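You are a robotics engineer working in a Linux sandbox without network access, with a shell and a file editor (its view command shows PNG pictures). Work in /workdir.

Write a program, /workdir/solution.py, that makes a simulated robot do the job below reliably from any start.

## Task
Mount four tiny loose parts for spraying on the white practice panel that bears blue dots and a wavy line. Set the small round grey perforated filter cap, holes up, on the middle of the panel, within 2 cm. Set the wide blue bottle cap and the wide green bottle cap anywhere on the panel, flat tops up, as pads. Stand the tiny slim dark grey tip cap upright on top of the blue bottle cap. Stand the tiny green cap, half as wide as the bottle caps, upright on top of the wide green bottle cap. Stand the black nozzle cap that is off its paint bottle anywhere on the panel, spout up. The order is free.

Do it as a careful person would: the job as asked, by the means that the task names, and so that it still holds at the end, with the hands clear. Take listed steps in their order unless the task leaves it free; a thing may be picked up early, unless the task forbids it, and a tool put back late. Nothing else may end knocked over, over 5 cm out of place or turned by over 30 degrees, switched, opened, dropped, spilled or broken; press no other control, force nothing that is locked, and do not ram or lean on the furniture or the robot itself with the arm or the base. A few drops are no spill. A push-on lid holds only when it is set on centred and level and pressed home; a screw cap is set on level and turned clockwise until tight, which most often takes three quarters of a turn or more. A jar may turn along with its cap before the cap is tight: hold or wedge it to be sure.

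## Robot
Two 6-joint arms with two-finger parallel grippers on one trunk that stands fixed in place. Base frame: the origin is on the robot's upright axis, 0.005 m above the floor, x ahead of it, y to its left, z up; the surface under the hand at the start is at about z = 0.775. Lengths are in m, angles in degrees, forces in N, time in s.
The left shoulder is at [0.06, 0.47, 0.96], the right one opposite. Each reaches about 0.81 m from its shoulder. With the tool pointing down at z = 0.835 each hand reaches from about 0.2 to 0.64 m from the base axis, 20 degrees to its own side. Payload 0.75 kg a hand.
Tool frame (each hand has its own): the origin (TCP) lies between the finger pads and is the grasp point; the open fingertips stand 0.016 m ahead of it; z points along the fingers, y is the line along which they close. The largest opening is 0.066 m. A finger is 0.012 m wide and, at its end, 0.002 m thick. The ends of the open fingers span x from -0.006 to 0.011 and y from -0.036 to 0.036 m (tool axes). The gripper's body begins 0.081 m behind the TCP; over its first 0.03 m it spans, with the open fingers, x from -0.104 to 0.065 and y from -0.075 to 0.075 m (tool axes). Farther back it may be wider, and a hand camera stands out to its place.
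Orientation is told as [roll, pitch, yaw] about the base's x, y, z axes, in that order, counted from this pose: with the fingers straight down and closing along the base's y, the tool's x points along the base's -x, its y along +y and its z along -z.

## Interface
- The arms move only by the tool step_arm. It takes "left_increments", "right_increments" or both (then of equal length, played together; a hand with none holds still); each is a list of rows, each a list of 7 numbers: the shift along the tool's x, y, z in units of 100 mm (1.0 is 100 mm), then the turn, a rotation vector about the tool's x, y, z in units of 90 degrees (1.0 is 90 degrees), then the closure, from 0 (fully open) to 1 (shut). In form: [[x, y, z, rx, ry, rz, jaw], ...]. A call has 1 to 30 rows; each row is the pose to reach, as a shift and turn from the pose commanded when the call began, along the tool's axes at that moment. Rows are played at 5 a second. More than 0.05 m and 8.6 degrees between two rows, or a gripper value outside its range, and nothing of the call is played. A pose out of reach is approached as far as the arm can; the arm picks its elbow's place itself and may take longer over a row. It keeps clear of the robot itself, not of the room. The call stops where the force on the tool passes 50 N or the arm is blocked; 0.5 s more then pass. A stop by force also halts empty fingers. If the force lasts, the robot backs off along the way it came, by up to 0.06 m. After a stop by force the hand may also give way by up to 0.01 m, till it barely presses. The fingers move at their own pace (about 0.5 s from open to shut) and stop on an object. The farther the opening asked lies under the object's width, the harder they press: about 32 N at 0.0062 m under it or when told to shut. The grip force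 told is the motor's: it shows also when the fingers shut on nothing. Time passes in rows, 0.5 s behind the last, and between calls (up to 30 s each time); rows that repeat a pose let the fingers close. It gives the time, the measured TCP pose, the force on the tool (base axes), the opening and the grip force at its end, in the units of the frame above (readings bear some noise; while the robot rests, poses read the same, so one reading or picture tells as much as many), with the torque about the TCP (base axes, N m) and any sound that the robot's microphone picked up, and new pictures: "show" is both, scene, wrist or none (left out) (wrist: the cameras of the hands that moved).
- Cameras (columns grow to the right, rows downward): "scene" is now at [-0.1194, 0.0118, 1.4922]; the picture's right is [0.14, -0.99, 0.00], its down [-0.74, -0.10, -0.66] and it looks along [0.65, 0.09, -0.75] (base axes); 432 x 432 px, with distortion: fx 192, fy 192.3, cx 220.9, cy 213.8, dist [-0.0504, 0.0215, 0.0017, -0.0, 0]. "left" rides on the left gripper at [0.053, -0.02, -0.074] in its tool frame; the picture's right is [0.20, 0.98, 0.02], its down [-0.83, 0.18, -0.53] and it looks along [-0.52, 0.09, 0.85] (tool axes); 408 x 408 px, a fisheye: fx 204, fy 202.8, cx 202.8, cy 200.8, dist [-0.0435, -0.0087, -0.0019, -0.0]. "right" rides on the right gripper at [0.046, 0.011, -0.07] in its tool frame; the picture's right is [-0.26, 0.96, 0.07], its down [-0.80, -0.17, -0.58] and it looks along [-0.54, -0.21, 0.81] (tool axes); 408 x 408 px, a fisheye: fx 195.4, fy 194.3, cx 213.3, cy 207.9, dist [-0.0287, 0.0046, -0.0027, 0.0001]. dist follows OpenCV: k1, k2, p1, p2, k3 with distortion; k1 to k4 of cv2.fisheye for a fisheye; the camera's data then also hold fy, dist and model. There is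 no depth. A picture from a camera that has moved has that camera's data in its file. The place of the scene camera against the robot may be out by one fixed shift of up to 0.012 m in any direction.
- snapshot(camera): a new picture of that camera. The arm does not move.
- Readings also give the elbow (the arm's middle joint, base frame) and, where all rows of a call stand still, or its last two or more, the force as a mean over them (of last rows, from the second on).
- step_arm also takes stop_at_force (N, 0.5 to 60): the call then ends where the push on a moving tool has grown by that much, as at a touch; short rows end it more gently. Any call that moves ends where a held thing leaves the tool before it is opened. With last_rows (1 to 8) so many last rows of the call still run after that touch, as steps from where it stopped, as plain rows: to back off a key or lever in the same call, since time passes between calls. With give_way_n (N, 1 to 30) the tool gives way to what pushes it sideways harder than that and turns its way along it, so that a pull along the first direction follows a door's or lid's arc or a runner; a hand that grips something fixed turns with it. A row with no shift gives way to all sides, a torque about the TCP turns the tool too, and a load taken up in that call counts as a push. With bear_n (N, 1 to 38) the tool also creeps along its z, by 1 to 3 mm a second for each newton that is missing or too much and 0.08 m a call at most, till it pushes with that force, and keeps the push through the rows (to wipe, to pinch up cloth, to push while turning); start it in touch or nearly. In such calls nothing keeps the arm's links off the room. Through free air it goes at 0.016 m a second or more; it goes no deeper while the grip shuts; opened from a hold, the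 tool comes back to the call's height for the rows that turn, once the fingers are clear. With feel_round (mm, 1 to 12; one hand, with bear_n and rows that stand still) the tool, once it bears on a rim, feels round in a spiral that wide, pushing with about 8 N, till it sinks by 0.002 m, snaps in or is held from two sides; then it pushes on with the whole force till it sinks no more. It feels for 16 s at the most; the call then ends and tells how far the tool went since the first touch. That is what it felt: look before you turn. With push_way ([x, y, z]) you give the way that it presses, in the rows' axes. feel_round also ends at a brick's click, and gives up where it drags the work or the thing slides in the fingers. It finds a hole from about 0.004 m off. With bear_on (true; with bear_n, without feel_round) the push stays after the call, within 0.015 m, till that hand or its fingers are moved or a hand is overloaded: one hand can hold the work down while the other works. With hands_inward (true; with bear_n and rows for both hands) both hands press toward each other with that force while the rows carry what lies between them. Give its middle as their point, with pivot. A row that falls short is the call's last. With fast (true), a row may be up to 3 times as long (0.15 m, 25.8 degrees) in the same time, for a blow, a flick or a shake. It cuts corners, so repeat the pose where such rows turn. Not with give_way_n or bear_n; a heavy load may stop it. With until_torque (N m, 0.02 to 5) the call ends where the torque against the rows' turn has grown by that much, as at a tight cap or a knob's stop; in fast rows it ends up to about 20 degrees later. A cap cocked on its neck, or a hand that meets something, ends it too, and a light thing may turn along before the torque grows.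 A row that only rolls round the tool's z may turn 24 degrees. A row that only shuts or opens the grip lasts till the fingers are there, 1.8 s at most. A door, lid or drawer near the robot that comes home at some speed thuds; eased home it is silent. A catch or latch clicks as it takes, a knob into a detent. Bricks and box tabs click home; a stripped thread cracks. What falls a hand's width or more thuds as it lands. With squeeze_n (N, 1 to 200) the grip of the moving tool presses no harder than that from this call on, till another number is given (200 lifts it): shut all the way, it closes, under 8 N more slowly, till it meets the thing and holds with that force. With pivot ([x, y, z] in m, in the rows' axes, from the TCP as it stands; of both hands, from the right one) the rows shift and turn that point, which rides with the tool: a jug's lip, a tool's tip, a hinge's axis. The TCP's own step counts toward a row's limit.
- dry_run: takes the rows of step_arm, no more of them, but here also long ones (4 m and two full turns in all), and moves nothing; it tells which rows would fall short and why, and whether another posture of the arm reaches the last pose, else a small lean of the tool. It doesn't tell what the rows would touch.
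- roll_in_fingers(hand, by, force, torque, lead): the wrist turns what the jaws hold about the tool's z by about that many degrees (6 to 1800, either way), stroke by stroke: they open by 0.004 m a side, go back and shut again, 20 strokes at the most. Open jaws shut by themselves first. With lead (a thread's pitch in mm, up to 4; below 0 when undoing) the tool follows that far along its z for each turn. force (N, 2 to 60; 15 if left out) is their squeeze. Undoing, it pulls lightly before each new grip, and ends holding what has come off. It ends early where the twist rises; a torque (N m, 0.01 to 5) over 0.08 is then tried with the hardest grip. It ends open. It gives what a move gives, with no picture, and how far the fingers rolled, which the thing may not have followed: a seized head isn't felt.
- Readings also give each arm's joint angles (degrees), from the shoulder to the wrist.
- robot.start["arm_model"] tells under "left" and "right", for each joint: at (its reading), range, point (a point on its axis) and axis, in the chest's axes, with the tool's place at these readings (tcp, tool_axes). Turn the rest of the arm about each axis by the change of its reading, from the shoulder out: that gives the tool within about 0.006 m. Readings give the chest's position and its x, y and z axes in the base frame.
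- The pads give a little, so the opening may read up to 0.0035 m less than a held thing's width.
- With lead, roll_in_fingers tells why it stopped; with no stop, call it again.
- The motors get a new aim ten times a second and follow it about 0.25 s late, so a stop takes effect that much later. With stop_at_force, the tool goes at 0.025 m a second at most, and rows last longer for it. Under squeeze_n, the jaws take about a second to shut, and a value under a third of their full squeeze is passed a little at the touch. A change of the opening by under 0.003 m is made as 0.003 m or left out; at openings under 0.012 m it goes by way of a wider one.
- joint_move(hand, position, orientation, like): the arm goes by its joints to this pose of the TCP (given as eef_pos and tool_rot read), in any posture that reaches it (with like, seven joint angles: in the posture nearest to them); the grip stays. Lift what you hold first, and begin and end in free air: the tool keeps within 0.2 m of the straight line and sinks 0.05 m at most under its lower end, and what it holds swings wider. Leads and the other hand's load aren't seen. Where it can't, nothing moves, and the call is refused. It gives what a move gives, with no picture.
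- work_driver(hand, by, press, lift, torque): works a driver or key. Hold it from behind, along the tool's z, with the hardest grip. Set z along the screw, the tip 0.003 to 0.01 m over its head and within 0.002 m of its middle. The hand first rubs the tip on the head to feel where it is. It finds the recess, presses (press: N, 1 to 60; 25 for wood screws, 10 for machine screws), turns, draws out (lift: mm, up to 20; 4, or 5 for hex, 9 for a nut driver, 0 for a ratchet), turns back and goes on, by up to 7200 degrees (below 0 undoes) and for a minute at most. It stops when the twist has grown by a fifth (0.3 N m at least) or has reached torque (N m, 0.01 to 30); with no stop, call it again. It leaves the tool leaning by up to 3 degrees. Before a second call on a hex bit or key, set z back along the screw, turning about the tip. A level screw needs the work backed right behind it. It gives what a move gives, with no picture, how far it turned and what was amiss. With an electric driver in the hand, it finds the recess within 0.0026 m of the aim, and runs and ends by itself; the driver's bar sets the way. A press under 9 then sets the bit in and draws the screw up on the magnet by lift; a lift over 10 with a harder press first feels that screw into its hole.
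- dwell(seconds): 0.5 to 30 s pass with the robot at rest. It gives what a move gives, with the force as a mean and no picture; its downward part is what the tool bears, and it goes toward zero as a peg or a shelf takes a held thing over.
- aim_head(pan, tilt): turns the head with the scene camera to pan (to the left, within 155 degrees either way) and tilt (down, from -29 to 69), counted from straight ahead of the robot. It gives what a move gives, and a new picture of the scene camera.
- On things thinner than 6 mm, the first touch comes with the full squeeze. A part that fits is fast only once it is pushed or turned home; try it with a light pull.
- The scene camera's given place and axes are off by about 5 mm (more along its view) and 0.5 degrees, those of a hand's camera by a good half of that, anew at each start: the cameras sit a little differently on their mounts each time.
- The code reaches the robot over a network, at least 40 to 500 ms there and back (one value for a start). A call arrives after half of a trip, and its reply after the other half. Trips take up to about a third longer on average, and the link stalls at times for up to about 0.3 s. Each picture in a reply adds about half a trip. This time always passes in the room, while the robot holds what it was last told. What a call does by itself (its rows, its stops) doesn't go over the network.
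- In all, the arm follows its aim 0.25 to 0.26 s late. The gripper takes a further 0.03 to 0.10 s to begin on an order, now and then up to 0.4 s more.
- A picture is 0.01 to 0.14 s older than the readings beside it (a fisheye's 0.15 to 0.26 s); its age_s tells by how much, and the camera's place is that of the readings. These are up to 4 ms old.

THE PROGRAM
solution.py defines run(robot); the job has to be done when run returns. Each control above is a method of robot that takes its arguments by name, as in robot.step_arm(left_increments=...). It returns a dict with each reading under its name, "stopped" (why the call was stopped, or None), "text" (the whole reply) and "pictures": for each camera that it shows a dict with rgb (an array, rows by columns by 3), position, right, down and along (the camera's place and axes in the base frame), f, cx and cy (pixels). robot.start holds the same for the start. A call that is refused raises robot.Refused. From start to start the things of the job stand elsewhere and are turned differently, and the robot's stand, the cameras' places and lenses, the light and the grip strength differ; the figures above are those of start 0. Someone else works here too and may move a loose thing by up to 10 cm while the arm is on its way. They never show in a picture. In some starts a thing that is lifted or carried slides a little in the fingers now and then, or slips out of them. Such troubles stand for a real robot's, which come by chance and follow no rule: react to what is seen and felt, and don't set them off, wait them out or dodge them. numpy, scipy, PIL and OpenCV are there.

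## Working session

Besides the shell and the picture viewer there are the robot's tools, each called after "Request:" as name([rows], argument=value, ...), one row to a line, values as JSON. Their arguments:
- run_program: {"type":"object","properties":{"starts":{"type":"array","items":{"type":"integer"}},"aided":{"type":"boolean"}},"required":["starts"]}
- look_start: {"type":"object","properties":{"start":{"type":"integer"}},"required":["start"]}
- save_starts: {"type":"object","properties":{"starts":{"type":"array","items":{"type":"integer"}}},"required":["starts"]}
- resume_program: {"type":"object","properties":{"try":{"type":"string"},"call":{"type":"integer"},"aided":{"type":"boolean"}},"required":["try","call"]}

Start 0 reads:
time_s: 0.0
left_eef_pos: [0.3599, 0.2134, 1.0399]
left_tool_rot: [0.4, 0.5, 0.1]
left_contact_force: [-0.2, 0.0, -0.9]
left_moment: [0.0, 0.02, 0.04]
left_width: 0.0661
left_finger_force: 0.1
left_joint angles: [40.5, 7.3, 0.0, 84.6, 0.1, 88.7, 40.5]
left_elbow: [0.134, 0.407, 1.25]
right_eef_pos: [0.2877, -0.0364, 1.0357]
right_tool_rot: [-0.7, 0.4, 0.2]
right_contact_force: [-0.4, -0.1, -0.5]
right_moment: [-0.05, 0.02, -0.03]
right_width: 0.0661
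right_finger_force: 0.0
right_joint angles: [62.3, 28.5, 0.0, 53.8, 0.1, 98.6, 62.0]
right_elbow: [0.1509, -0.297, 1.1948]
chest position: [0.0001, -0.0002, 0.9598]
chest axes: [[1.0, 0.0003, 0.0], [-0.0003, 1.0, 0.0], [0.0, 0.0, 1.0]]
head pan, tilt: [7.7, 48.7]
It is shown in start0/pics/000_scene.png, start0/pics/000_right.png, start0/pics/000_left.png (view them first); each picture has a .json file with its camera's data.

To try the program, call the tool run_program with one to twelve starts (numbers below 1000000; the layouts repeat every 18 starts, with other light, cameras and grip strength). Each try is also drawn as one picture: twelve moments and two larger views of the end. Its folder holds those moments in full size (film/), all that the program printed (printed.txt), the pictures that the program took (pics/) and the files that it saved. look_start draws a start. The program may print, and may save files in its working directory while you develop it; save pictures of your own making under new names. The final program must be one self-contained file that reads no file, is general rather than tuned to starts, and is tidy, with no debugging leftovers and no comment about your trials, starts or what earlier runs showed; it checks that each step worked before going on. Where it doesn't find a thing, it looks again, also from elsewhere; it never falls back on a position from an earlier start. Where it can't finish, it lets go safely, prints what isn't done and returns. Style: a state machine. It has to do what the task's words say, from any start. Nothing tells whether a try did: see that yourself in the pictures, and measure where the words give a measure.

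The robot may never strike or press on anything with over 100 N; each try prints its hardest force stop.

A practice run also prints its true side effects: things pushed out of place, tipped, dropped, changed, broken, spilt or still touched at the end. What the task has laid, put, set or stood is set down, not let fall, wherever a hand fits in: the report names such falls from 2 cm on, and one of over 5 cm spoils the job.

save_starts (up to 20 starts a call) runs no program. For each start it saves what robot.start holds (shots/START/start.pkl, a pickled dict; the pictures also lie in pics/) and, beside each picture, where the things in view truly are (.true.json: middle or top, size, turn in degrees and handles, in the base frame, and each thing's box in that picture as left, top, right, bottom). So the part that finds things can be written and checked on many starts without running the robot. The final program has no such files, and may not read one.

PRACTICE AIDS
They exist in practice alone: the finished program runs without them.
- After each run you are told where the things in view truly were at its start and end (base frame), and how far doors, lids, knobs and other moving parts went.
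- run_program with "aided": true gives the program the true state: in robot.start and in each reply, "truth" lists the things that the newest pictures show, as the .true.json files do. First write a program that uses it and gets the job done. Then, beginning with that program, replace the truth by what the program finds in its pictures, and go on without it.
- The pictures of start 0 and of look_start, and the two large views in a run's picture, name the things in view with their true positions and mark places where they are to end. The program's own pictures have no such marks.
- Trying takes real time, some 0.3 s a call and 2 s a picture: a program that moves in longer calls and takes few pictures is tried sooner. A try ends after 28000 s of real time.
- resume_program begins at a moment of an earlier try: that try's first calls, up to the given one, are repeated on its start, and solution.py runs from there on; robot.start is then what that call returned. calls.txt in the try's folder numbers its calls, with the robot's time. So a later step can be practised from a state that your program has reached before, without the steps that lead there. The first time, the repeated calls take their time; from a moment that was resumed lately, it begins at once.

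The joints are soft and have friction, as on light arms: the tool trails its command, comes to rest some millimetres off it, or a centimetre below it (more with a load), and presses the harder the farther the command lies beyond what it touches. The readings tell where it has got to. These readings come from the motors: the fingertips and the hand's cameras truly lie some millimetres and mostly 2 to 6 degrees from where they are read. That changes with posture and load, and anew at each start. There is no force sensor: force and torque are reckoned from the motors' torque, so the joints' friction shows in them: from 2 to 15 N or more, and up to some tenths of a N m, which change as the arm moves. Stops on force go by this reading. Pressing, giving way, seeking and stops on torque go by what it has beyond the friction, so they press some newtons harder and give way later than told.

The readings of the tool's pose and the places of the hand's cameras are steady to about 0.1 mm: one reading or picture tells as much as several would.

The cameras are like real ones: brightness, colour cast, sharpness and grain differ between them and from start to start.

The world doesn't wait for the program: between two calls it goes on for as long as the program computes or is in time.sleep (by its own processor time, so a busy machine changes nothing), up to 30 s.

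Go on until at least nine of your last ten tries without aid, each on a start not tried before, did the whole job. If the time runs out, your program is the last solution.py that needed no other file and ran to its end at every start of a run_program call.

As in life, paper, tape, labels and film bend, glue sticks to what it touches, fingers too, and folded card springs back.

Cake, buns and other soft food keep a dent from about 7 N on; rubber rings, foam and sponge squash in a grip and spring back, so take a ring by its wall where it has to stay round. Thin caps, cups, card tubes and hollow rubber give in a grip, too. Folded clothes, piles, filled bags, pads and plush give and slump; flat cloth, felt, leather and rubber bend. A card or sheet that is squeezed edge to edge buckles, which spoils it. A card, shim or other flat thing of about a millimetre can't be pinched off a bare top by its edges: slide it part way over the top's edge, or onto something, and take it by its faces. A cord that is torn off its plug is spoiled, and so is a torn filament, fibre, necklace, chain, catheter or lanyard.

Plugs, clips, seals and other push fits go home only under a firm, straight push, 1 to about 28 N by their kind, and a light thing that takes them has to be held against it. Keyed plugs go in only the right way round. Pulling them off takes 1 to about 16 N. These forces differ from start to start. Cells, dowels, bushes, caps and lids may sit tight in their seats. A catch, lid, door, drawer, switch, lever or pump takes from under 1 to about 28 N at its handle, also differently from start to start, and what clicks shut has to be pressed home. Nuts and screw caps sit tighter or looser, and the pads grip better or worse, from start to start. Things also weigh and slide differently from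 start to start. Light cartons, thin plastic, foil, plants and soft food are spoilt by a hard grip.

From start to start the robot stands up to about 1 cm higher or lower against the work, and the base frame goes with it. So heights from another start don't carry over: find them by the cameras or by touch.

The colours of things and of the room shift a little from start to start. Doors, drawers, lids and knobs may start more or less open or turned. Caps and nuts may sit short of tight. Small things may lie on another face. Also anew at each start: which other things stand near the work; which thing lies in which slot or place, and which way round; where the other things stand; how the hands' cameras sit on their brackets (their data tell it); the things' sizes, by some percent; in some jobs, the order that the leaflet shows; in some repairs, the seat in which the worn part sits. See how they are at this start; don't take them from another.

```bash
cd /workdir; ls -laR . | head -50; cat start0/pics/*.json; nproc; free -g; python3 -c "import cv2, scipy, numpy; print(cv2.__version__, scipy.__version__, numpy.__version__)"; pip list 2>/dev/null
```

```text
.:
total 16
drwxr-xr-x  4 agent agent 4096 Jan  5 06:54 .
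drwxr-xr-x 22 root  root  4096 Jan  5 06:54 ..
drwxr-xr-x  2 agent agent 4096 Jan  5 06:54 pics
drwxr-xr-x  3 agent agent 4096 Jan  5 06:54 start0

./pics:
total 8
drwxr-xr-x 2 agent agent 4096 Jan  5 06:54 .
drwxr-xr-x 4 agent agent 4096 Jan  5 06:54 ..

./start0:
total 12
drwxr-xr-x 3 agent agent 4096 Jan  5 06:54 .
drwxr-xr-x 4 agent agent 4096 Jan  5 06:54 ..
drwxr-xr-x 2 agent agent 4096 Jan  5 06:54 pics

./start0/pics:
total 756
drwxr-xr-x 2 agent agent   4096 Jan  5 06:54 .
drwxr-xr-x 3 agent agent   4096 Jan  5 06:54 ..
-rw-r--r-- 1 agent agent    270 Jan  1  1970 000_left.json
-rw-r--r-- 1 agent agent 226241 Jan  1  1970 000_left.png
-rw-r--r-- 1 agent agent    277 Jan  1  1970 000_right.json
-rw-r--r-- 1 agent agent 255987 Jan  1  1970 000_right.png
-rw-r--r-- 1 agent agent    274 Jan  1  1970 000_scene.json
-rw-r--r-- 1 agent agent 263947 Jan  1  1970 000_scene.png
{"position": [0.3079, 0.1914, 1.1145], "right": [-0.1972, 0.9804, -0.007], "down": [0.8373, 0.172, 0.519], "along": [0.51, 0.0965, -0.8547], "f": 204.0, "cx": 202.8, "cy": 200.8, "fy": 202.8, "dist": [-0.0435, -0.0087, -0.0019, -0.0], "model": "fisheye", "age_s": 0.192}{"position": [0.2424, -0.0247, 1.1054], "right": [0.2595, 0.9618, -0.087], "down": [0.8018, -0.1643, 0.5746], "along": [0.5383, -0.2188, -0.8138], "f": 195.4, "cx": 213.3, "cy": 207.9, "fy": 194.3, "dist": [-0.0287, 0.0046, -0.0027, 0.0001], "model": "fisheye", "age_s": 0.194}{"position": [-0.1194, 0.0118, 1.4922], "right": [0.135, -0.9908, 0.0], "down": [-0.7445, -0.1014, -0.6599], "along": [0.6538, 0.0891, -0.7514], "f": 192.0, "cx": 220.9, "cy": 213.8, "fy": 192.3, "dist": [-0.0504, 0.0215, 0.0017, -0.0, 0], "model": "radial", "age_s": 0.073}2
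               total        used        free      shared  buff/cache   available
Mem:               3           0           3           0           0           3
Swap:              0           0           0
4.12.0 1.16.1 2.3.5
```

View /workdir/start0/pics/000_scene.png

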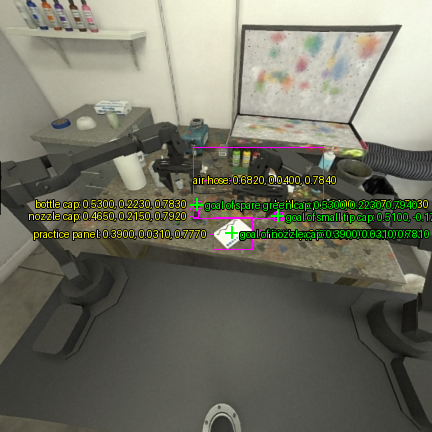

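View /workdir/start0/pics/000_right.png

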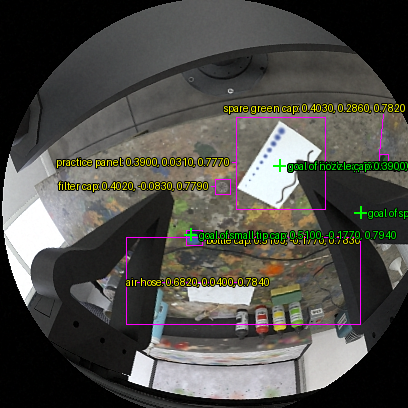

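View /workdir/start0/pics/000_left.png

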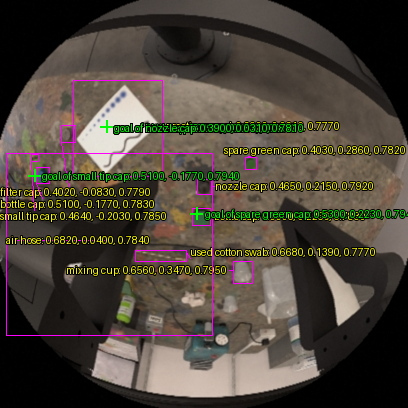

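Request:
save_starts(starts=[0,1,2,3,4,5,6,7,8,9,10,11,12,13,14,15,16,17])

```text
shots/0: start.pkl, pics/000_scene.true.json, pics/000_right.true.json, pics/000_left.true.json
shots/1: start.pkl, pics/000_scene.true.json, pics/000_right.true.json, pics/000_left.true.json
shots/2: start.pkl, pics/000_scene.true.json, pics/000_right.true.json, pics/000_left.true.json
shots/3: start.pkl, pics/000_scene.true.json, pics/000_right.true.json, pics/000_left.true.json
shots/4: start.pkl, pics/000_scene.true.json, pics/000_right.true.json, pics/000_left.true.json
shots/5: start.pkl, pics/000_scene.true.json, pics/000_right.true.json, pics/000_left.true.json
shots/6: start.pkl, pics/000_scene.true.json, pics/000_right.true.json, pics/000_left.true.json
shots/7: start.pkl, pics/000_scene.true.json, pics/000_right.true.json, pics/000_left.true.json
shots/8: start.pkl, pics/000_scene.true.json, pics/000_right.true.json, pics/000_left.true.json
shots/9: start.pkl, pics/000_scene.true.json, pics/000_right.true.json, pics/000_left.true.json
shots/10: start.pkl, pics/000_scene.true.json, pics/000_right.true.json, pics/000_left.true.json
shots/11: start.pkl, pics/000_scene.true.json, pics/000_right.true.json, pics/000_left.true.json
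shots/12: start.pkl, pics/000_scene.true.json, pics/000_right.true.json, pics/000_left.true.json
shots/13: start.pkl, pics/000_scene.true.json, pics/000_right.true.json, pics/000_left.true.json
shots/14: start.pkl, pics/000_scene.true.json, pics/000_right.true.json, pics/000_left.true.json
shots/15: start.pkl, pics/000_scene.true.json, pics/000_right.true.json, pics/000_left.true.json
shots/16: start.pkl, pics/000_scene.true.json, pics/000_right.true.json, pics/000_left.true.json
shots/17: start.pkl, pics/000_scene.true.json, pics/000_right.true.json, pics/000_left.true.json
```

Request:
look_start(start=1)

```text
time_s: 0.0
left_eef_pos: [0.2807, 0.0726, 1.0509]
left_tool_rot: [0.8, 0.4, -0.1]
left_contact_force: [0.2, 0.4, 0.6]
left_moment: [-0.06, 0.0, 0.02]
left_width: 0.0661
left_finger_force: 0.0
left_joint angles: [60.9, 20.1, 0.0, 64.2, 0.0, 96.6, 60.8]
left_elbow: [0.137, 0.331, 1.221]
right_eef_pos: [0.3399, -0.2449, 1.0858]
right_tool_rot: [-0.4, 0.5, 0.0]
right_contact_force: [0.5, -0.6, 0.1]
right_moment: [0.04, -0.05, -0.02]
right_width: 0.0661
right_finger_force: 0.1
right_joint angles: [38.8, 0.6, 0.0, 84.4, 0.0, 95.7, 38.8]
right_elbow: [0.109, -0.431, 1.259]
chest position: [-0.0, -0.0001, 0.96]
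chest axes: [[1.0, -0.0004, 0.0], [0.0004, 1.0, 0.0], [0.0, 0.0, 1.0]]
head pan, tilt: [-1.7, 60.9]
pictures: runs/002_start1/pics/000_scene.png, runs/002_start1/pics/000_right.png, runs/002_start1/pics/000_left.png
```

```bash
cd /workdir; for c in scene left right; do cat shots/0/pics/000_$c.true.json; echo; echo; done; python3 -c "
import pickle
d=pickle.load(open('shots/0/start.pkl','rb'))
for k,v in d.items():
    if k=='pictures':
        for c,p in v.items(): print(c,{a:(b if a!='rgb' else b.shape) for a,b in p.items()})
    else: print(k,repr(v))
"
```

```text
{"time_s": 0.0, "things": [{"name": "filter cap", "centre": [0.402, -0.083, 0.779], "size": [0.024, 0.024, 0.008], "yaw": -165.0, "tilt": 0, "foot_top_z": [0.775, 0.784], "box": [255, 230, 261, 236]}, {"name": "practice panel", "centre": [0.39, 0.031, 0.777], "size": [0.15, 0.1, 0.003], "yaw": 138.0, "tilt": 0, "foot_top_z": [0.775, 0.778], "box": [213, 217, 252, 249]}, {"name": "bottle cap", "centre": [0.51, -0.177, 0.783], "size": [0.034, 0.034, 0.016], "yaw": -94.0, "tilt": 0, "foot_top_z": [0.775, 0.791], "box": [274, 212, 282, 220]}, {"name": "bottle cap", "centre": [0.53, 0.223, 0.783], "size": [0.034, 0.034, 0.016], "yaw": -105.0, "tilt": 0, "foot_top_z": [0.775, 0.791], "box": [193, 201, 201, 208]}, {"name": "small tip cap", "centre": [0.464, -0.203, 0.785], "size": [0.011, 0.011, 0.02], "yaw": -40.0, "tilt": 0, "foot_top_z": [0.775, 0.795]}, {"name": "spare green cap", "centre": [0.403, 0.286, 0.782], "size": [0.017, 0.017, 0.013], "yaw": 101.0, "tilt": 0, "foot_top_z": [0.775, 0.788]}, {"name": "nozzle cap", "centre": [0.465, 0.215, 0.792], "size": [0.024, 0.024, 0.033], "yaw": -88.0, "tilt": 0, "foot_top_z": [0.775, 0.808], "box": [193, 210, 198, 217]}, {"name": "mixing cup", "centre": [0.656,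 0.347, 0.795], "size": [0.042, 0.04, 0.04], "yaw": -53.0, "tilt": 0, "foot_top_z": [0.775, 0.816]}, {"name": "used cotton swab", "centre": [0.668, 0.139, 0.777], "size": [0.145, 0.004, 0.004], "yaw": -89.0, "tilt": 0, "foot_top_z": [0.774, 0.78]}, {"name": "air hose", "centre": [0.682, 0.04, 0.784], "corners": [[0.953, 0.295, 0.85], [0.635, 0.266, 0.778], [0.529, -0.382, 0.78], [0.551, -0.396, 0.78]], "top_z": 0.85, "box": [193, 147, 323, 218]}]}

{"time_s": 0.0, "things": [{"name": "filter cap", "centre": [0.402, -0.083, 0.779], "size": [0.024, 0.024, 0.008], "yaw": -165.0, "tilt": 0, "foot_top_z": [0.775, 0.784], "box": [61, 125, 75, 142]}, {"name": "practice panel", "centre": [0.39, 0.031, 0.777], "size": [0.15, 0.1, 0.003], "yaw": 138.0, "tilt": 0, "foot_top_z": [0.775, 0.778], "box": [73, 80, 162, 176]}, {"name": "bottle cap", "centre": [0.51, -0.177, 0.783], "size": [0.034, 0.034, 0.016], "yaw": -94.0, "tilt": 0, "foot_top_z": [0.775, 0.791], "box": [36, 167, 49, 183]}, {"name": "bottle cap", "centre": [0.53, 0.223, 0.783], "size": [0.034, 0.034, 0.016], "yaw": -105.0, "tilt": 0, "foot_top_z": [0.775, 0.791], "box": [192, 208, 210, 225]}, {"name": "small tip cap", "centre": [0.464, -0.203, 0.785], "size": [0.011, 0.011, 0.02], "yaw": -40.0, "tilt": 0, "foot_top_z": [0.775, 0.795], "box": [31, 154, 38, 161]}, {"name": "spare green cap", "centre": [0.403, 0.286, 0.782], "size": [0.017, 0.017, 0.013], "yaw": 101.0, "tilt": 0, "foot_top_z": [0.775, 0.788], "box": [245, 157, 256, 169]}, {"name": "nozzle cap", "centre": [0.465, 0.215, 0.792], "size": [0.024, 0.024, 0.033], "yaw": -88.0, "tilt": 0, "foot_top_z": [0.775, 0.808], "box": [197, 179, 211, 194]}, {"name": "mixing cup", "centre": [0.656, 0.347, 0.795], "size": [0.042, 0.04, 0.04], "yaw": -53.0, "tilt": 0, "foot_top_z":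 [0.775, 0.816], "box": [233, 261, 252, 283]}, {"name": "used cotton swab", "centre": [0.668, 0.139, 0.777], "size": [0.145, 0.004, 0.004], "yaw": -89.0, "tilt": 0, "foot_top_z": [0.774, 0.78], "box": [135, 250, 186, 261]}, {"name": "air hose", "centre": [0.682, 0.04, 0.784], "corners": [[0.953, 0.295, 0.85], [0.635, 0.266, 0.778], [0.529, -0.382, 0.78], [0.551, -0.396, 0.78]], "top_z": 0.85, "box": [6, 153, 212, 335]}]}

{"time_s": 0.0, "things": [{"name": "filter cap", "centre": [0.402, -0.083, 0.779], "size": [0.024, 0.024, 0.008], "yaw": -165.0, "tilt": 0, "foot_top_z": [0.775, 0.784], "box": [215, 179, 230, 194]}, {"name": "practice panel", "centre": [0.39, 0.031, 0.777], "size": [0.15, 0.1, 0.003], "yaw": 138.0, "tilt": 0, "foot_top_z": [0.775, 0.778], "box": [236, 117, 325, 209]}, {"name": "bottle cap", "centre": [0.51, -0.177, 0.783], "size": [0.034, 0.034, 0.016], "yaw": -94.0, "tilt": 0, "foot_top_z": [0.775, 0.791], "box": [186, 230, 202, 245]}, {"name": "bottle cap", "centre": [0.53, 0.223, 0.783], "size": [0.034, 0.034, 0.016], "yaw": -105.0, "tilt": 0, "foot_top_z": [0.775, 0.791]}, {"name": "small tip cap", "centre": [0.464, -0.203, 0.785], "size": [0.011, 0.011, 0.02], "yaw": -40.0, "tilt": 0, "foot_top_z": [0.775, 0.795]}, {"name": "spare green cap", "centre": [0.403, 0.286, 0.782], "size": [0.017, 0.017, 0.013], "yaw": 101.0, "tilt": 0, "foot_top_z": [0.775, 0.788], "box": [379, 154, 388, 165]}, {"name": "nozzle cap", "centre": [0.465, 0.215, 0.792], "size": [0.024, 0.024, 0.033], "yaw": -88.0, "tilt": 0, "foot_top_z": [0.775, 0.808]}, {"name": "mixing cup", "centre": [0.656, 0.347, 0.795], "size": [0.042, 0.04, 0.04], "yaw": -53.0, "tilt": 0, "foot_top_z": [0.775, 0.816]}, {"name": "used cotton swab", "centre": [0.668, 0.139, 0.777], "size": [0.145, 0.004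, 0.004], "yaw": -89.0, "tilt": 0, "foot_top_z": [0.774, 0.78]}, {"name": "air hose", "centre": [0.682, 0.04, 0.784], "corners": [[0.953, 0.295, 0.85], [0.635, 0.266, 0.778], [0.529, -0.382, 0.78], [0.551, -0.396, 0.78]], "top_z": 0.85, "box": [126, 237, 360, 324]}]}

stopped None
text 'time_s: 0.0\nleft_eef_pos: [0.3599, 0.2134, 1.0399]\nleft_tool_rot: [0.4, 0.5, 0.1]\nleft_contact_force: [-0.2, 0.0, -0.9]\nleft_moment: [0.0, 0.02, 0.04]\nleft_width: 0.0661\nleft_finger_force: 0.1\nleft_joint angles: [40.5, 7.3, 0.0, 84.6, 0.1, 88.7, 40.5]\nleft_elbow: [0.134, 0.407, 1.25]\nright_eef_pos: [0.2877, -0.0364, 1.0357]\nright_tool_rot: [-0.7, 0.4, 0.2]\nright_contact_force: [-0.4, -0.1, -0.5]\nright_moment: [-0.05, 0.02, -0.03]\nright_width: 0.0661\nright_finger_force: 0.0\nright_joint angles: [62.3, 28.5, 0.0, 53.8, 0.1, 98.6, 62.0]\nright_elbow: [0.1509, -0.297, 1.1948]\nchest position: [0.0001, -0.0002, 0.9598]\nchest axes: [[1.0, 0.0003, 0.0], [-0.0003, 1.0, 0.0], [0.0, 0.0, 1.0]]\nhead pan, tilt: [7.7, 48.7]'
time_s 0.0
left_eef_pos [0.3599, 0.2134, 1.0399]
left_tool_rot [0.4, 0.5, 0.1]
left_contact_force [-0.2, 0.0, -0.9]
left_moment [0.0, 0.02, 0.04]
left_width 0.0661
left_finger_force 0.1
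left_joint angles [40.5, 7.3, 0.0, 84.6, 0.1, 88.7, 40.5]
left_elbow [0.134, 0.407, 1.25]
right_eef_pos [0.2877, -0.0364, 1.0357]
right_tool_rot [-0.7, 0.4, 0.2]
right_contact_force [-0.4, -0.1, -0.5]
right_moment [-0.05, 0.02, -0.03]
right_width 0.0661
right_finger_force 0.0
right_joint angles [62.3, 28.5, 0.0, 53.8, 0.1, 98.6, 62.0]
right_elbow [0.1509, -0.297, 1.1948]
chest position [0.0001, -0.0002, 0.9598]
chest axes [[1.0, 0.0003, 0.0], [-0.0003, 1.0, 0.0], [0.0, 0.0, 1.0]]
head pan, tilt [7.7, 48.7]
scene {'position': array([-0.1194,  0.0118,  1.4922]), 'right': array([ 0.135 , -0.9908,  0.    ]), 'down': array([-0.7445, -0.1014, -0.6599]), 'along': array([ 0.6538,  0.0891, -0.7514]), 'f': 192.0, 'cx': 220.9, 'cy': 213.8, 'fy': 192.3, 'dist': array([-0.0504,  0.0215,  0.0017, -0.    ,  0.    ]), 'model': 'radial', 'age_s': 0.073, 'rgb': (432, 432, 3)}
right {'position': array([ 0.2424, -0.0247,  1.1054]), 'right': array([ 0.2595,  0.9618, -0.087 ]), 'down': array([ 0.8018, -0.1643,  0.5746]), 'along': array([ 0.5383, -0.2188, -0.8138]), 'f': 195.4, 'cx': 213.3, 'cy': 207.9, 'fy': 194.3, 'dist': array([-0.0287,  0.0046, -0.0027,  0.0001]), 'model': 'fisheye', 'age_s': 0.194, 'rgb': (408, 408, 3)}
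left {'position': array([0.3079, 0.1914, 1.1145]), 'right': array([-0.1972,  0.9804, -0.007 ]), 'down': array([0.8373, 0.172 , 0.519 ]), 'along': array([ 0.51  ,  0.0965, -0.8547]), 'f': 204.0, 'cx': 202.8, 'cy': 200.8, 'fy': 202.8, 'dist': array([-0.0435, -0.0087, -0.0019, -0.    ]), 'model': 'fisheye', 'age_s': 0.192, 'rgb': (408, 408, 3)}
arm_model {'left': {'at': [40.54, 7.34, 0.0, 84.61, 0.09, 88.7, 40.54], 'range': [[-175.0, 175.0], [-104.0, 70.0], [0.0, 0.0], [2.0, 178.0], [-175.0, 175.0], [-105.0, 126.0], [-175.0, 175.0]], 'point': [[0.06, 0.47, -0.048], [0.06, 0.47, 0.0], [0.06, 0.47, 0.0], [0.134, 0.4067, 0.2899], [0.2859, 0.2768, 0.2831], [0.3619, 0.2119, 0.2797], [0.3609, 0.2125, 0.175]], 'axis': [[0.0, 0.0, -1.0], [0.6499, 0.76, 0.0], [0.0, 0.0, 0.0], [0.6499, 0.76, 0.0], [-0.7596, 0.6495, 0.034], [0.6499, 0.76, -0.0015], [0.0096, -0.0062, 0.9999]], 'slides': [False, False, False, False, False, False, False], 'tcp': [0.36, 0.2131, 0.08], 'tool_axes': [[-1.0, -0.0009, 0.0088], [-0.0008, 1.0, 0.0062], [-0.0088, 0.0062, -0.9999]]}, 'right': {'at': [62.26, 28.51, 0.0, 53.77, 0.09, 98.59, 62.05], 'range': [[-175.0, 175.0], [-104.0, 70.0], [0.0, 0.0], [2.0, 178.0], [-175.0, 175.0], [-105.0, 126.0], [-175.0, 175.0]], 'point': [[0.06, -0.47, -0.0481], [0.06, -0.47, 0.0], [0.06, -0.47, 0.0], [0.151, -0.297, 0.2352], [0.2433, -0.1216, 0.2621], [0.2894, -0.0339, 0.2755], [0.2885, -0.0352, 0.1708]], 'axis': [[0.0, 0.0, 1.0], [-0.8851, 0.4655, 0.0], [0.0, 0.0, 0.0], [-0.8851, 0.4655, 0.0], [0.4613, 0.877, 0.1343], [-0.8852, 0.4653, 0.0016], [-0.0084, -0.0126, -0.9999]], 'slides': [False, False, False, False, False, False, False], 'tcp': [0.2878, -0.0364, 0.0758], 'tool_axes': [[-1.0, -0.003, 0.0077], [-0.0031, 0.9999, -0.0126], [-0.0076, -0.0126, -0.9999]]}}
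```

```bash
cd /workdir; cat > tab.py <<'E'
import json,pickle,sys
for s in range(18):
    t=json.load(open(f'shots/{s}/pics/000_scene.true.json'))
    d=pickle.load(open(f'shots/{s}/start.pkl','rb'))
    print('---',s,d['left_eef_pos'],d['right_eef_pos'],d['head pan, tilt'],d['pictures']['scene']['position'])
    for th in t['things']:
        print('   ',th['name'],th['centre'],th.get('size'),th.get('yaw'),th.get('tilt'),th.get('foot_top_z'))
E
python3 tab.py
```

```text
--- 0 [0.3599, 0.2134, 1.0399] [0.2877, -0.0364, 1.0357] [7.7, 48.7] [-0.1194  0.0118  1.4922]
    filter cap [0.402, -0.083, 0.779] [0.024, 0.024, 0.008] -165.0 0 [0.775, 0.784]
    practice panel [0.39, 0.031, 0.777] [0.15, 0.1, 0.003] 138.0 0 [0.775, 0.778]
    bottle cap [0.51, -0.177, 0.783] [0.034, 0.034, 0.016] -94.0 0 [0.775, 0.791]
    bottle cap [0.53, 0.223, 0.783] [0.034, 0.034, 0.016] -105.0 0 [0.775, 0.791]
    small tip cap [0.464, -0.203, 0.785] [0.011, 0.011, 0.02] -40.0 0 [0.775, 0.795]
    spare green cap [0.403, 0.286, 0.782] [0.017, 0.017, 0.013] 101.0 0 [0.775, 0.788]
    nozzle cap [0.465, 0.215, 0.792] [0.024, 0.024, 0.033] -88.0 0 [0.775, 0.808]
    mixing cup [0.656, 0.347, 0.795] [0.042, 0.04, 0.04] -53.0 0 [0.775, 0.816]
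    used cotton swab [0.668, 0.139, 0.777] [0.145, 0.004, 0.004] -89.0 0 [0.774, 0.78]
    air hose [0.682, 0.04, 0.784] None None None None
--- 1 [0.2807, 0.0726, 1.0509] [0.3399, -0.2449, 1.0858] [-1.7, 60.9] [-0.1338 -0.0021  1.475 ]
    filter cap [0.353, -0.212, 0.791] [0.024, 0.024, 0.008] 47.0 0 [0.787, 0.796]
    practice panel [0.274, -0.052, 0.789] [0.15, 0.1, 0.003] 74.0 0 [0.787, 0.79]
    bottle cap [0.473, -0.211, 0.795] [0.034, 0.034, 0.016] -66.0 0 [0.787, 0.803]
    bottle cap [0.463, 0.182, 0.795] [0.034, 0.034, 0.016] -94.0 0 [0.787, 0.803]
    small tip cap [0.379, -0.326, 0.797] [0.011, 0.011, 0.02] -22.0 0 [0.787, 0.807]
    spare green cap [0.281, 0.124, 0.794] [0.017, 0.017, 0.013] 111.0 0 [0.787, 0.8]
    nozzle cap [0.394, 0.17, 0.804] [0.024, 0.024, 0.033] -104.0 0 [0.787, 0.82]
    airbrush needle stop [0.577, -0.381, 0.793] None None None None
    used cotton swab [0.606, 0.11, 0.789] [0.149, 0.005, 0.005] -85.0 0 [0.786, 0.792]
    air hose [0.611, 0.016, 0.796] None None None None
    airbrush [0.572, -0.446, 0.796] [0.118, 0.025, 0.089] -83.0 87 [0.778, 0.814]
    nozzle cap [0.711, -0.423, 0.927] [0.027, 0.027, 0.048] -89.0 0 [0.903, 0.951]
--- 2 [0.3482, 0.2317, 1.0243] [0.3336, -0.1189, 0.9911] [10.5, 62.2] [-0.1369  0.0131  1.4732]
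    filter cap [0.406, -0.165, 0.777] [0.024, 0.024, 0.008] 11.0 0 [0.772, 0.781]
    practice panel [0.321, 0.037, 0.774] [0.15, 0.1, 0.003] -175.0 0 [0.772, 0.775]
    bottle cap [0.468, -0.157, 0.78] [0.034, 0.034, 0.016] -93.0 0 [0.772, 0.788]
    bottle cap [0.454, 0.239, 0.78] [0.034, 0.034, 0.016] -134.0 0 [0.772, 0.788]
    small tip cap [0.227, -0.063, 0.782] [0.011, 0.011, 0.02] 138.0 0 [0.772, 0.792]
    spare green cap [0.308, 0.254, 0.779] [0.017, 0.017, 0.013] 10.0 0 [0.772, 0.785]
    nozzle cap [0.39, 0.227, 0.789] [0.024, 0.024, 0.033] -78.0 0 [0.772, 0.805]
    used cotton swab [0.601, 0.173, 0.774] [0.143, 0.004, 0.004] -85.0 0 [0.771, 0.777]
    mixing cup [0.588, 0.376, 0.793] [0.042, 0.04, 0.04] -51.0 0 [0.772, 0.813]
    airbrush needle stop [0.57, -0.318, 0.778] None None None None
    air hose [0.64, 0.074, 0.781] None None None None
    kitchen roll [0.351, 0.63, 0.893] [0.108, 0.108, 0.242] 51.0 0 [0.772, 1.014]
    airbrush [0.565, -0.384, 0.781] [0.118, 0.025, 0.089] -83.0 87 [0.763, 0.799]
--- 3 [0.3603, 0.2126, 0.9898] [0.2795, -0.0773, 1.0709] [12.8, 53.4] [-0.1261  0.0184  1.4852]
    filter cap [0.357, -0.064, 0.777] [0.024, 0.024, 0.008] -106.0 0 [0.773, 0.781]
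    practice panel [0.325, 0.066, 0.774] [0.15, 0.1, 0.003] 73.0 0 [0.773, 0.776]
    bottle cap [0.525, -0.135, 0.781] [0.034, 0.034, 0.016] -68.0 0 [0.773, 0.789]
    bottle cap [0.479, 0.251, 0.781] [0.034, 0.034, 0.016] -115.0 0 [0.773, 0.789]
    small tip cap [0.452, -0.129, 0.783] [0.011, 0.011, 0.02] 162.0 0 [0.773, 0.793]
    spare green cap [0.407, 0.173, 0.779] [0.017, 0.017, 0.013] -22.0 0 [0.773, 0.786]
    nozzle cap [0.403, 0.23, 0.789] [0.024, 0.024, 0.033] -42.0 0 [0.773, 0.806]
    used cotton swab [0.635, 0.198, 0.774] [0.145, 0.004, 0.004] -80.0 0 [0.772, 0.777]
    kitchen roll [0.455, 0.547, 0.88] [0.121, 0.121, 0.215] 59.0 0 [0.773, 0.988]
    air hose [0.662, 0.102, 0.781] None None None None
    mixing cup [0.635, 0.4, 0.793] [0.042, 0.04, 0.04] -100.0 0 [0.773, 0.813]
    measuring jug [0.605, 0.526, 0.831] [0.139, 0.096, 0.116] -42.0 0 [0.773, 0.889]
--- 4 [0.2679, 0.111, 1.063] [0.3283, -0.1323, 0.9867] [-7.1, 50.8] [-0.1217 -0.0107  1.489 ]
    filter cap [0.369, -0.183, 0.782] [0.024, 0.024, 0.008] 108.0 0 [0.778, 0.786]
    practice panel [0.328, 0.014, 0.779] [0.15, 0.1, 0.003] -92.0 0 [0.778, 0.781]
    bottle cap [0.51, -0.169, 0.786] [0.034, 0.034, 0.016] -50.0 0 [0.778, 0.794]
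    bottle cap [0.485, 0.207, 0.786] [0.034, 0.034, 0.016] -142.0 0 [0.778, 0.794]
    small tip cap [0.405, -0.105, 0.788] [0.011, 0.011, 0.02] -26.0 0 [0.778, 0.798]
    spare green cap [0.403, 0.108, 0.784] [0.017, 0.017, 0.013] 116.0 0 [0.778, 0.791]
    nozzle cap [0.415, 0.215, 0.794] [0.024, 0.024, 0.033] -93.0 0 [0.778, 0.811]
    airbrush needle stop [0.639, -0.327, 0.783] None None None None
    air hose [0.655, 0.06, 0.787] None None None None
--- 5 [0.4348, 0.2532, 0.9932] [0.3784, -0.1785, 0.9969] [7.2, 48.0] [-0.1184  0.0112  1.4934]
    filter cap [0.517, -0.256, 0.784] [0.024, 0.024, 0.008] -38.0 0 [0.78, 0.789]
    practice panel [0.381, 0.027, 0.782] [0.15, 0.1, 0.003] -128.0 0 [0.78, 0.783]
    bottle cap [0.508, -0.167, 0.788] [0.034, 0.034, 0.016] -50.0 0 [0.78, 0.796]
    bottle cap [0.489, 0.211, 0.788] [0.034, 0.034, 0.016] -118.0 0 [0.78, 0.796]
    small tip cap [0.442, -0.22, 0.79] [0.011, 0.011, 0.02] 46.0 0 [0.78, 0.8]
    spare green cap [0.325, 0.249, 0.787] [0.017, 0.017, 0.013] -101.0 0 [0.78, 0.793]
    nozzle cap [0.418, 0.225, 0.797] [0.024, 0.024, 0.033] -49.0 0 [0.78, 0.813]
    mixing cup [0.6, 0.379, 0.8] [0.042, 0.04, 0.04] -43.0 0 [0.78, 0.821]
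    used cotton swab [0.64, 0.16, 0.782] [0.147, 0.004, 0.004] -84.0 0 [0.779, 0.785]
    air hose [0.659, 0.067, 0.789] None None None None
    airbrush needle stop [0.625, -0.332, 0.786] None None None None
    measuring jug [0.656, 0.487, 0.838] [0.139, 0.096, 0.116] -117.0 0 [0.78, 0.896]
    used paper wad [0.779, 0.293, 0.794] None None None None
    airbrush [0.621, -0.398, 0.789] [0.118, 0.025, 0.089] -81.0 87 [0.771, 0.807]
    mixing cup [0.75, 0.433, 0.8] [0.042, 0.04, 0.04] -108.0 0 [0.78, 0.821]
    nozzle cap [0.76, -0.37, 0.92] [0.027, 0.027, 0.048] -87.0 0 [0.896, 0.944]
--- 6 [0.326, 0.1386, 0.9929] [0.3198, -0.1518, 1.0239] [1.8, 51.2] [-0.1214  0.0027  1.4884]
    filter cap [0.501, -0.261, 0.776] [0.024, 0.024, 0.008] 55.0 0 [0.771, 0.78]
    practice panel [0.444, 0.044, 0.773] [0.15, 0.1, 0.003] -35.0 0 [0.771, 0.774]
    bottle cap [0.539, -0.171, 0.779] [0.034, 0.034, 0.016] -113.0 0 [0.771, 0.787]
    bottle cap [0.544, 0.216, 0.779] [0.034, 0.034, 0.016] -107.0 0 [0.771, 0.787]
    small tip cap [0.444, -0.143, 0.781] [0.011, 0.011, 0.02] -136.0 0 [0.771, 0.791]
    spare green cap [0.477, 0.31, 0.778] [0.017, 0.017, 0.013] 131.0 0 [0.771, 0.784]
    nozzle cap [0.472, 0.216, 0.788] [0.024, 0.024, 0.033] -143.0 0 [0.771, 0.804]
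    air hose [0.697, 0.054, 0.78] None None None None
--- 7 [0.317, 0.1585, 1.0737] [0.3332, -0.1193, 1.0052] [-3.7, 54.5] [-0.1256 -0.0053  1.4836]
    filter cap [0.491, -0.319, 0.782] [0.024, 0.024, 0.008] -3.0 0 [0.777, 0.786]
    practice panel [0.416, -0.016, 0.779] [0.15, 0.1, 0.003] -27.0 0 [0.777, 0.78]
    bottle cap [0.55, -0.181, 0.785] [0.034, 0.034, 0.016] -109.0 0 [0.777, 0.793]
    bottle cap [0.562, 0.195, 0.785] [0.034, 0.034, 0.016] -110.0 0 [0.777, 0.793]
    spare green cap [0.42, 0.137, 0.784] [0.017, 0.017, 0.013] 116.0 0 [0.777, 0.79]
    nozzle cap [0.498, 0.203, 0.794] [0.024, 0.024, 0.033] -133.0 0 [0.777, 0.81]
    kitchen roll [0.544, 0.444, 0.884] [0.117, 0.117, 0.214] -96.0 0 [0.777, 0.991]
--- 8 [0.3553, 0.2207, 1.0217] [0.329, -0.1302, 0.9926] [12.0, 54.9] [-0.1277  0.0169  1.483 ]
    filter cap [0.497, -0.104, 0.781] [0.024, 0.024, 0.008] -71.0 0 [0.777, 0.785]
    practice panel [0.401, 0.076, 0.778] [0.15, 0.1, 0.003] -43.0 0 [0.777, 0.78]
    bottle cap [0.506, -0.181, 0.785] [0.034, 0.034, 0.016] -108.0 0 [0.777, 0.793]
    bottle cap [0.524, 0.21, 0.785] [0.034, 0.034, 0.016] -139.0 0 [0.777, 0.793]
    small tip cap [0.395, -0.079, 0.787] [0.011, 0.011, 0.02] 55.0 0 [0.777, 0.797]
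    spare green cap [0.378, 0.282, 0.783] [0.017, 0.017, 0.013] 84.0 0 [0.777, 0.79]
    nozzle cap [0.464, 0.209, 0.793] [0.024, 0.024, 0.033] -68.0 0 [0.777, 0.81]
    airbrush needle stop [0.606, -0.354, 0.782] None None None None
    air hose [0.655, 0.037, 0.785] None None None None
    mixing cup [0.686, 0.388, 0.797] [0.042, 0.04, 0.04] -95.0 0 [0.777, 0.817]
--- 9 [0.2855, 0.0515, 1.044] [0.3702, -0.2521, 1.0484] [-1.0, 60.3] [-1.3300e-01 -1.3000e-03  1.4756e+00]
    filter cap [0.411, -0.241, 0.79] [0.024, 0.024, 0.008] 137.0 0 [0.786, 0.794]
    practice panel [0.332, -0.094, 0.787] [0.15, 0.1, 0.003] 127.0 0 [0.786, 0.789]
    bottle cap [0.492, -0.244, 0.794] [0.034, 0.034, 0.016] -60.0 0 [0.786, 0.802]
    bottle cap [0.524, 0.149, 0.794] [0.034, 0.034, 0.016] -82.0 0 [0.786, 0.802]
    small tip cap [0.269, -0.245, 0.796] [0.011, 0.011, 0.02] -42.0 0 [0.786, 0.806]
    spare green cap [0.411, 0.064, 0.792] [0.017, 0.017, 0.013] -106.0 0 [0.786, 0.799]
    nozzle cap [0.461, 0.152, 0.802] [0.024, 0.024, 0.033] -103.0 0 [0.786, 0.819]
    airbrush needle stop [0.587, -0.417, 0.792] None None None None
    airbrush [0.576, -0.481, 0.795] [0.118, 0.025, 0.089] -88.0 87 [0.776, 0.813]
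    nozzle cap [0.716, -0.471, 0.926] [0.027, 0.027, 0.048] -94.0 0 [0.902, 0.95]
    used cotton swab [0.661, 0.07, 0.788] [0.151, 0.005, 0.005] -90.0 0 [0.785, 0.791]
--- 10 [0.2723, 0.1011, 1.0796] [0.3087, -0.174, 1.0647] [2.1, 47.2] [-0.117   0.0033  1.4946]
    filter cap [0.464, -0.279, 0.786] [0.024, 0.024, 0.008] 136.0 0 [0.782, 0.79]
    practice panel [0.443, 0.029, 0.783] [0.15, 0.1, 0.003] 24.0 0 [0.782, 0.785]
    bottle cap [0.506, -0.212, 0.79] [0.034, 0.034, 0.016] -84.0 0 [0.782, 0.798]
    bottle cap [0.513, 0.171, 0.79] [0.034, 0.034, 0.016] -76.0 0 [0.782, 0.798]
    small tip cap [0.4, -0.312, 0.792] [0.011, 0.011, 0.02] 87.0 0 [0.782, 0.802]
    spare green cap [0.321, 0.038, 0.788] [0.017, 0.017, 0.013] 43.0 0 [0.782, 0.795]
    nozzle cap [0.436, 0.163, 0.798] [0.024, 0.024, 0.033] -127.0 0 [0.782, 0.815]
--- 11 [0.2774, 0.086, 1.059] [0.3612, -0.2097, 1.0443] [-0.6, 43.7] [-1.1350e-01 -1.0000e-03  1.5001e+00]
    filter cap [0.506, -0.171, 0.785] [0.024, 0.024, 0.008] -102.0 0 [0.781, 0.789]
    practice panel [0.43, 0.038, 0.782] [0.15, 0.1, 0.003] 33.0 0 [0.781, 0.784]
    bottle cap [0.535, -0.216, 0.789] [0.034, 0.034, 0.016] -101.0 0 [0.781, 0.797]
    bottle cap [0.513, 0.17, 0.789] [0.034, 0.034, 0.016] -56.0 0 [0.781, 0.797]
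    small tip cap [0.372, -0.279, 0.791] [0.011, 0.011, 0.02] -28.0 0 [0.781, 0.801]
    spare green cap [0.361, 0.203, 0.787] [0.017, 0.017, 0.013] 141.0 0 [0.781, 0.794]
    nozzle cap [0.43, 0.172, 0.797] [0.024, 0.024, 0.033] -130.0 0 [0.781, 0.814]
    airbrush needle stop [0.647, -0.372, 0.786] None None None None
    airbrush [0.644, -0.438, 0.789] [0.118, 0.025, 0.089] -81.0 87 [0.771, 0.808]
--- 12 [0.315, 0.1627, 1.0416] [0.3759, -0.1833, 0.9941] [1.7, 58.0] [-0.1299  0.0023  1.4787]
    filter cap [0.395, -0.115, 0.793] [0.024, 0.024, 0.008] 50.0 0 [0.789, 0.797]
    practice panel [0.385, 0.036, 0.79] [0.15, 0.1, 0.003] -111.0 0 [0.789, 0.792]
    bottle cap [0.515, -0.168, 0.797] [0.034, 0.034, 0.016] -136.0 0 [0.789, 0.805]
    bottle cap [0.491, 0.218, 0.797] [0.034, 0.034, 0.016] -57.0 0 [0.789, 0.805]
    small tip cap [0.352, -0.271, 0.799] [0.011, 0.011, 0.02] -93.0 0 [0.789, 0.809]
    spare green cap [0.314, 0.197, 0.795] [0.017, 0.017, 0.013] -163.0 0 [0.789, 0.802]
    nozzle cap [0.399, 0.229, 0.805] [0.024, 0.024, 0.033] -61.0 0 [0.789, 0.822]
    airbrush needle stop [0.636, -0.315, 0.794] None None None None
    airbrush [0.636, -0.381, 0.798] [0.118, 0.025, 0.089] -79.0 87 [0.779, 0.816]
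    used cotton swab [0.633, 0.177, 0.791] [0.155, 0.005, 0.005] -81.0 0 [0.788, 0.794]
    kitchen roll [0.518, 0.493, 0.908] [0.12, 0.12, 0.238] -177.0 0 [0.789, 1.027]
    nozzle cap [0.773, -0.348, 0.929] [0.027, 0.027, 0.048] -85.0 0 [0.905, 0.953]
    detail brush [0.714, -0.386, 0.792] [0.115, 0.006, 0.007] 174.0 30 [0.786, 0.797]
--- 13 [0.306, 0.1791, 1.0774] [0.2812, -0.0689, 1.0544] [2.2, 57.9] [-0.1299  0.003   1.4788]
    filter cap [0.324, -0.228, 0.793] [0.024, 0.024, 0.008] 92.0 0 [0.789, 0.797]
    practice panel [0.432, 0.078, 0.79] [0.15, 0.1, 0.003] 1.0 0 [0.789, 0.792]
    bottle cap [0.498, -0.171, 0.797] [0.034, 0.034, 0.016] -118.0 0 [0.789, 0.805]
    bottle cap [0.482, 0.206, 0.797] [0.034, 0.034, 0.016] -101.0 0 [0.789, 0.805]
    small tip cap [0.327, -0.045, 0.799] [0.011, 0.011, 0.02] -8.0 0 [0.789, 0.809]
    spare green cap [0.284, 0.314, 0.795] [0.017, 0.017, 0.013] -17.0 0 [0.789, 0.802]
    nozzle cap [0.414, 0.201, 0.805] [0.024, 0.024, 0.033] -139.0 0 [0.789, 0.822]
    used cotton swab [0.628, 0.146, 0.79] [0.151, 0.005, 0.005] -84.0 0 [0.788, 0.793]
--- 14 [0.2757, 0.0923, 1.0834] [0.3276, -0.1342, 1.0144] [-4.4, 47.4] [-0.1175 -0.0068  1.4942]
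    filter cap [0.338, -0.325, 0.783] [0.024, 0.024, 0.008] 86.0 0 [0.778, 0.787]
    practice panel [0.337, 0.03, 0.78] [0.15, 0.1, 0.003] -130.0 0 [0.778, 0.781]
    bottle cap [0.498, -0.206, 0.786] [0.034, 0.034, 0.016] -72.0 0 [0.778, 0.794]
    bottle cap [0.504, 0.176, 0.786] [0.034, 0.034, 0.016] -85.0 0 [0.778, 0.794]
    small tip cap [0.302, -0.113, 0.788] [0.011, 0.011, 0.02] -94.0 0 [0.778, 0.798]
    spare green cap [0.359, 0.195, 0.785] [0.017, 0.017, 0.013] -166.0 0 [0.778, 0.791]
    nozzle cap [0.433, 0.17, 0.795] [0.024, 0.024, 0.033] -94.0 0 [0.778, 0.811]
    airbrush needle stop [0.59, -0.384, 0.784] None None None None
    air hose [0.676, 0.003, 0.787] None None None None
--- 15 [0.3307, 0.1274, 0.9969] [0.3103, -0.1711, 1.0579] [-3.9, 58.6] [-0.1309 -0.0051  1.4779]
    filter cap [0.411, -0.218, 0.791] [0.024, 0.024, 0.008] -172.0 0 [0.786, 0.795]
    practice panel [0.43, -0.067, 0.788] [0.15, 0.1, 0.003] 160.0 0 [0.786, 0.789]
    bottle cap [0.504, -0.166, 0.794] [0.034, 0.034, 0.016] -74.0 0 [0.786, 0.802]
    bottle cap [0.475, 0.224, 0.794] [0.034, 0.034, 0.016] -55.0 0 [0.786, 0.802]
    small tip cap [0.343, -0.287, 0.796] [0.011, 0.011, 0.02] 32.0 0 [0.786, 0.806]
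    spare green cap [0.271, 0.098, 0.793] [0.017, 0.017, 0.013] 30.0 0 [0.786, 0.799]
    nozzle cap [0.407, 0.214, 0.803] [0.024, 0.024, 0.033] -62.0 0 [0.786, 0.819]
    used cotton swab [0.622, 0.176, 0.788] [0.144, 0.004, 0.004] -81.0 0 [0.785, 0.791]
    air hose [0.655, 0.068, 0.795] None None None None
    airbrush needle stop [0.629, -0.317, 0.792] None None None None
    mixing cup [0.61, 0.414, 0.807] [0.042, 0.04, 0.04] -101.0 0 [0.786, 0.827]
--- 16 [0.3395, 0.1002, 0.9933] [0.3051, -0.1808, 1.0755] [-4.8, 49.2] [-0.1194 -0.0073  1.4915]
    filter cap [0.478, -0.171, 0.789] [0.024, 0.024, 0.008] -44.0 0 [0.785, 0.794]
    practice panel [0.35, -0.141, 0.787] [0.15, 0.1, 0.003] 102.0 0 [0.785, 0.788]
    bottle cap [0.495, -0.247, 0.793] [0.034, 0.034, 0.016] -75.0 0 [0.785, 0.801]
    bottle cap [0.485, 0.161, 0.793] [0.034, 0.034, 0.016] -72.0 0 [0.785, 0.801]
    small tip cap [0.285, -0.36, 0.795] [0.011, 0.011, 0.02] 36.0 0 [0.785, 0.805]
    spare green cap [0.268, 0.093, 0.792] [0.017, 0.017, 0.013] 57.0 0 [0.785, 0.798]
    nozzle cap [0.399, 0.146, 0.802] [0.024, 0.024, 0.033] -73.0 0 [0.785, 0.818]
    used cotton swab [0.631, 0.092, 0.787] [0.145, 0.004, 0.004] -85.0 0 [0.784, 0.79]
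    air hose [0.665, -0.002, 0.794] None None None None
    mixing cup [0.626, 0.304, 0.805] [0.042, 0.04, 0.04] -119.0 0 [0.785, 0.826]
    measuring jug [0.611, 0.415, 0.843] [0.139, 0.096, 0.116] -100.0 0 [0.785, 0.901]
--- 17 [0.336, 0.1136, 1.0489] [0.2712, -0.1015, 1.071] [-9.8, 61.0] [-0.135  -0.0124  1.4748]
    filter cap [0.474, -0.276, 0.793] [0.024, 0.024, 0.008] 133.0 0 [0.789, 0.797]
    practice panel [0.354, 0.037, 0.79] [0.15, 0.1, 0.003] -140.0 0 [0.789, 0.792]
    bottle cap [0.503, -0.201, 0.797] [0.034, 0.034, 0.016] -101.0 0 [0.789, 0.805]
    bottle cap [0.527, 0.192, 0.797] [0.034, 0.034, 0.016] -95.0 0 [0.789, 0.805]
    small tip cap [0.396, -0.118, 0.799] [0.011, 0.011, 0.02] -100.0 0 [0.789, 0.809]
    spare green cap [0.336, 0.171, 0.795] [0.017, 0.017, 0.013] -33.0 0 [0.789, 0.802]
    nozzle cap [0.461, 0.211, 0.805] [0.024, 0.024, 0.033] -121.0 0 [0.789, 0.822]
    air hose [0.664, 0.035, 0.797] None None None None
    used cotton swab [0.671, 0.123, 0.79] [0.148, 0.004, 0.004] -90.0 0 [0.788, 0.793]
```

```bash
cd /workdir; mkdir -p v; python3 -c "
import pickle,cv2,numpy as np
for s in range(18):
    d=pickle.load(open(f'shots/{s}/start.pkl','rb'))
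    ims=[cv2.resize(d['pictures'][c]['rgb'],(816,816),interpolation=cv2.INTER_CUBIC) for c in ('scene','left','right')]
    cv2.imwrite(f'v/s{s}.png',np.hstack(ims)[:,:,::-1])
"
```

```text
(no output)
```

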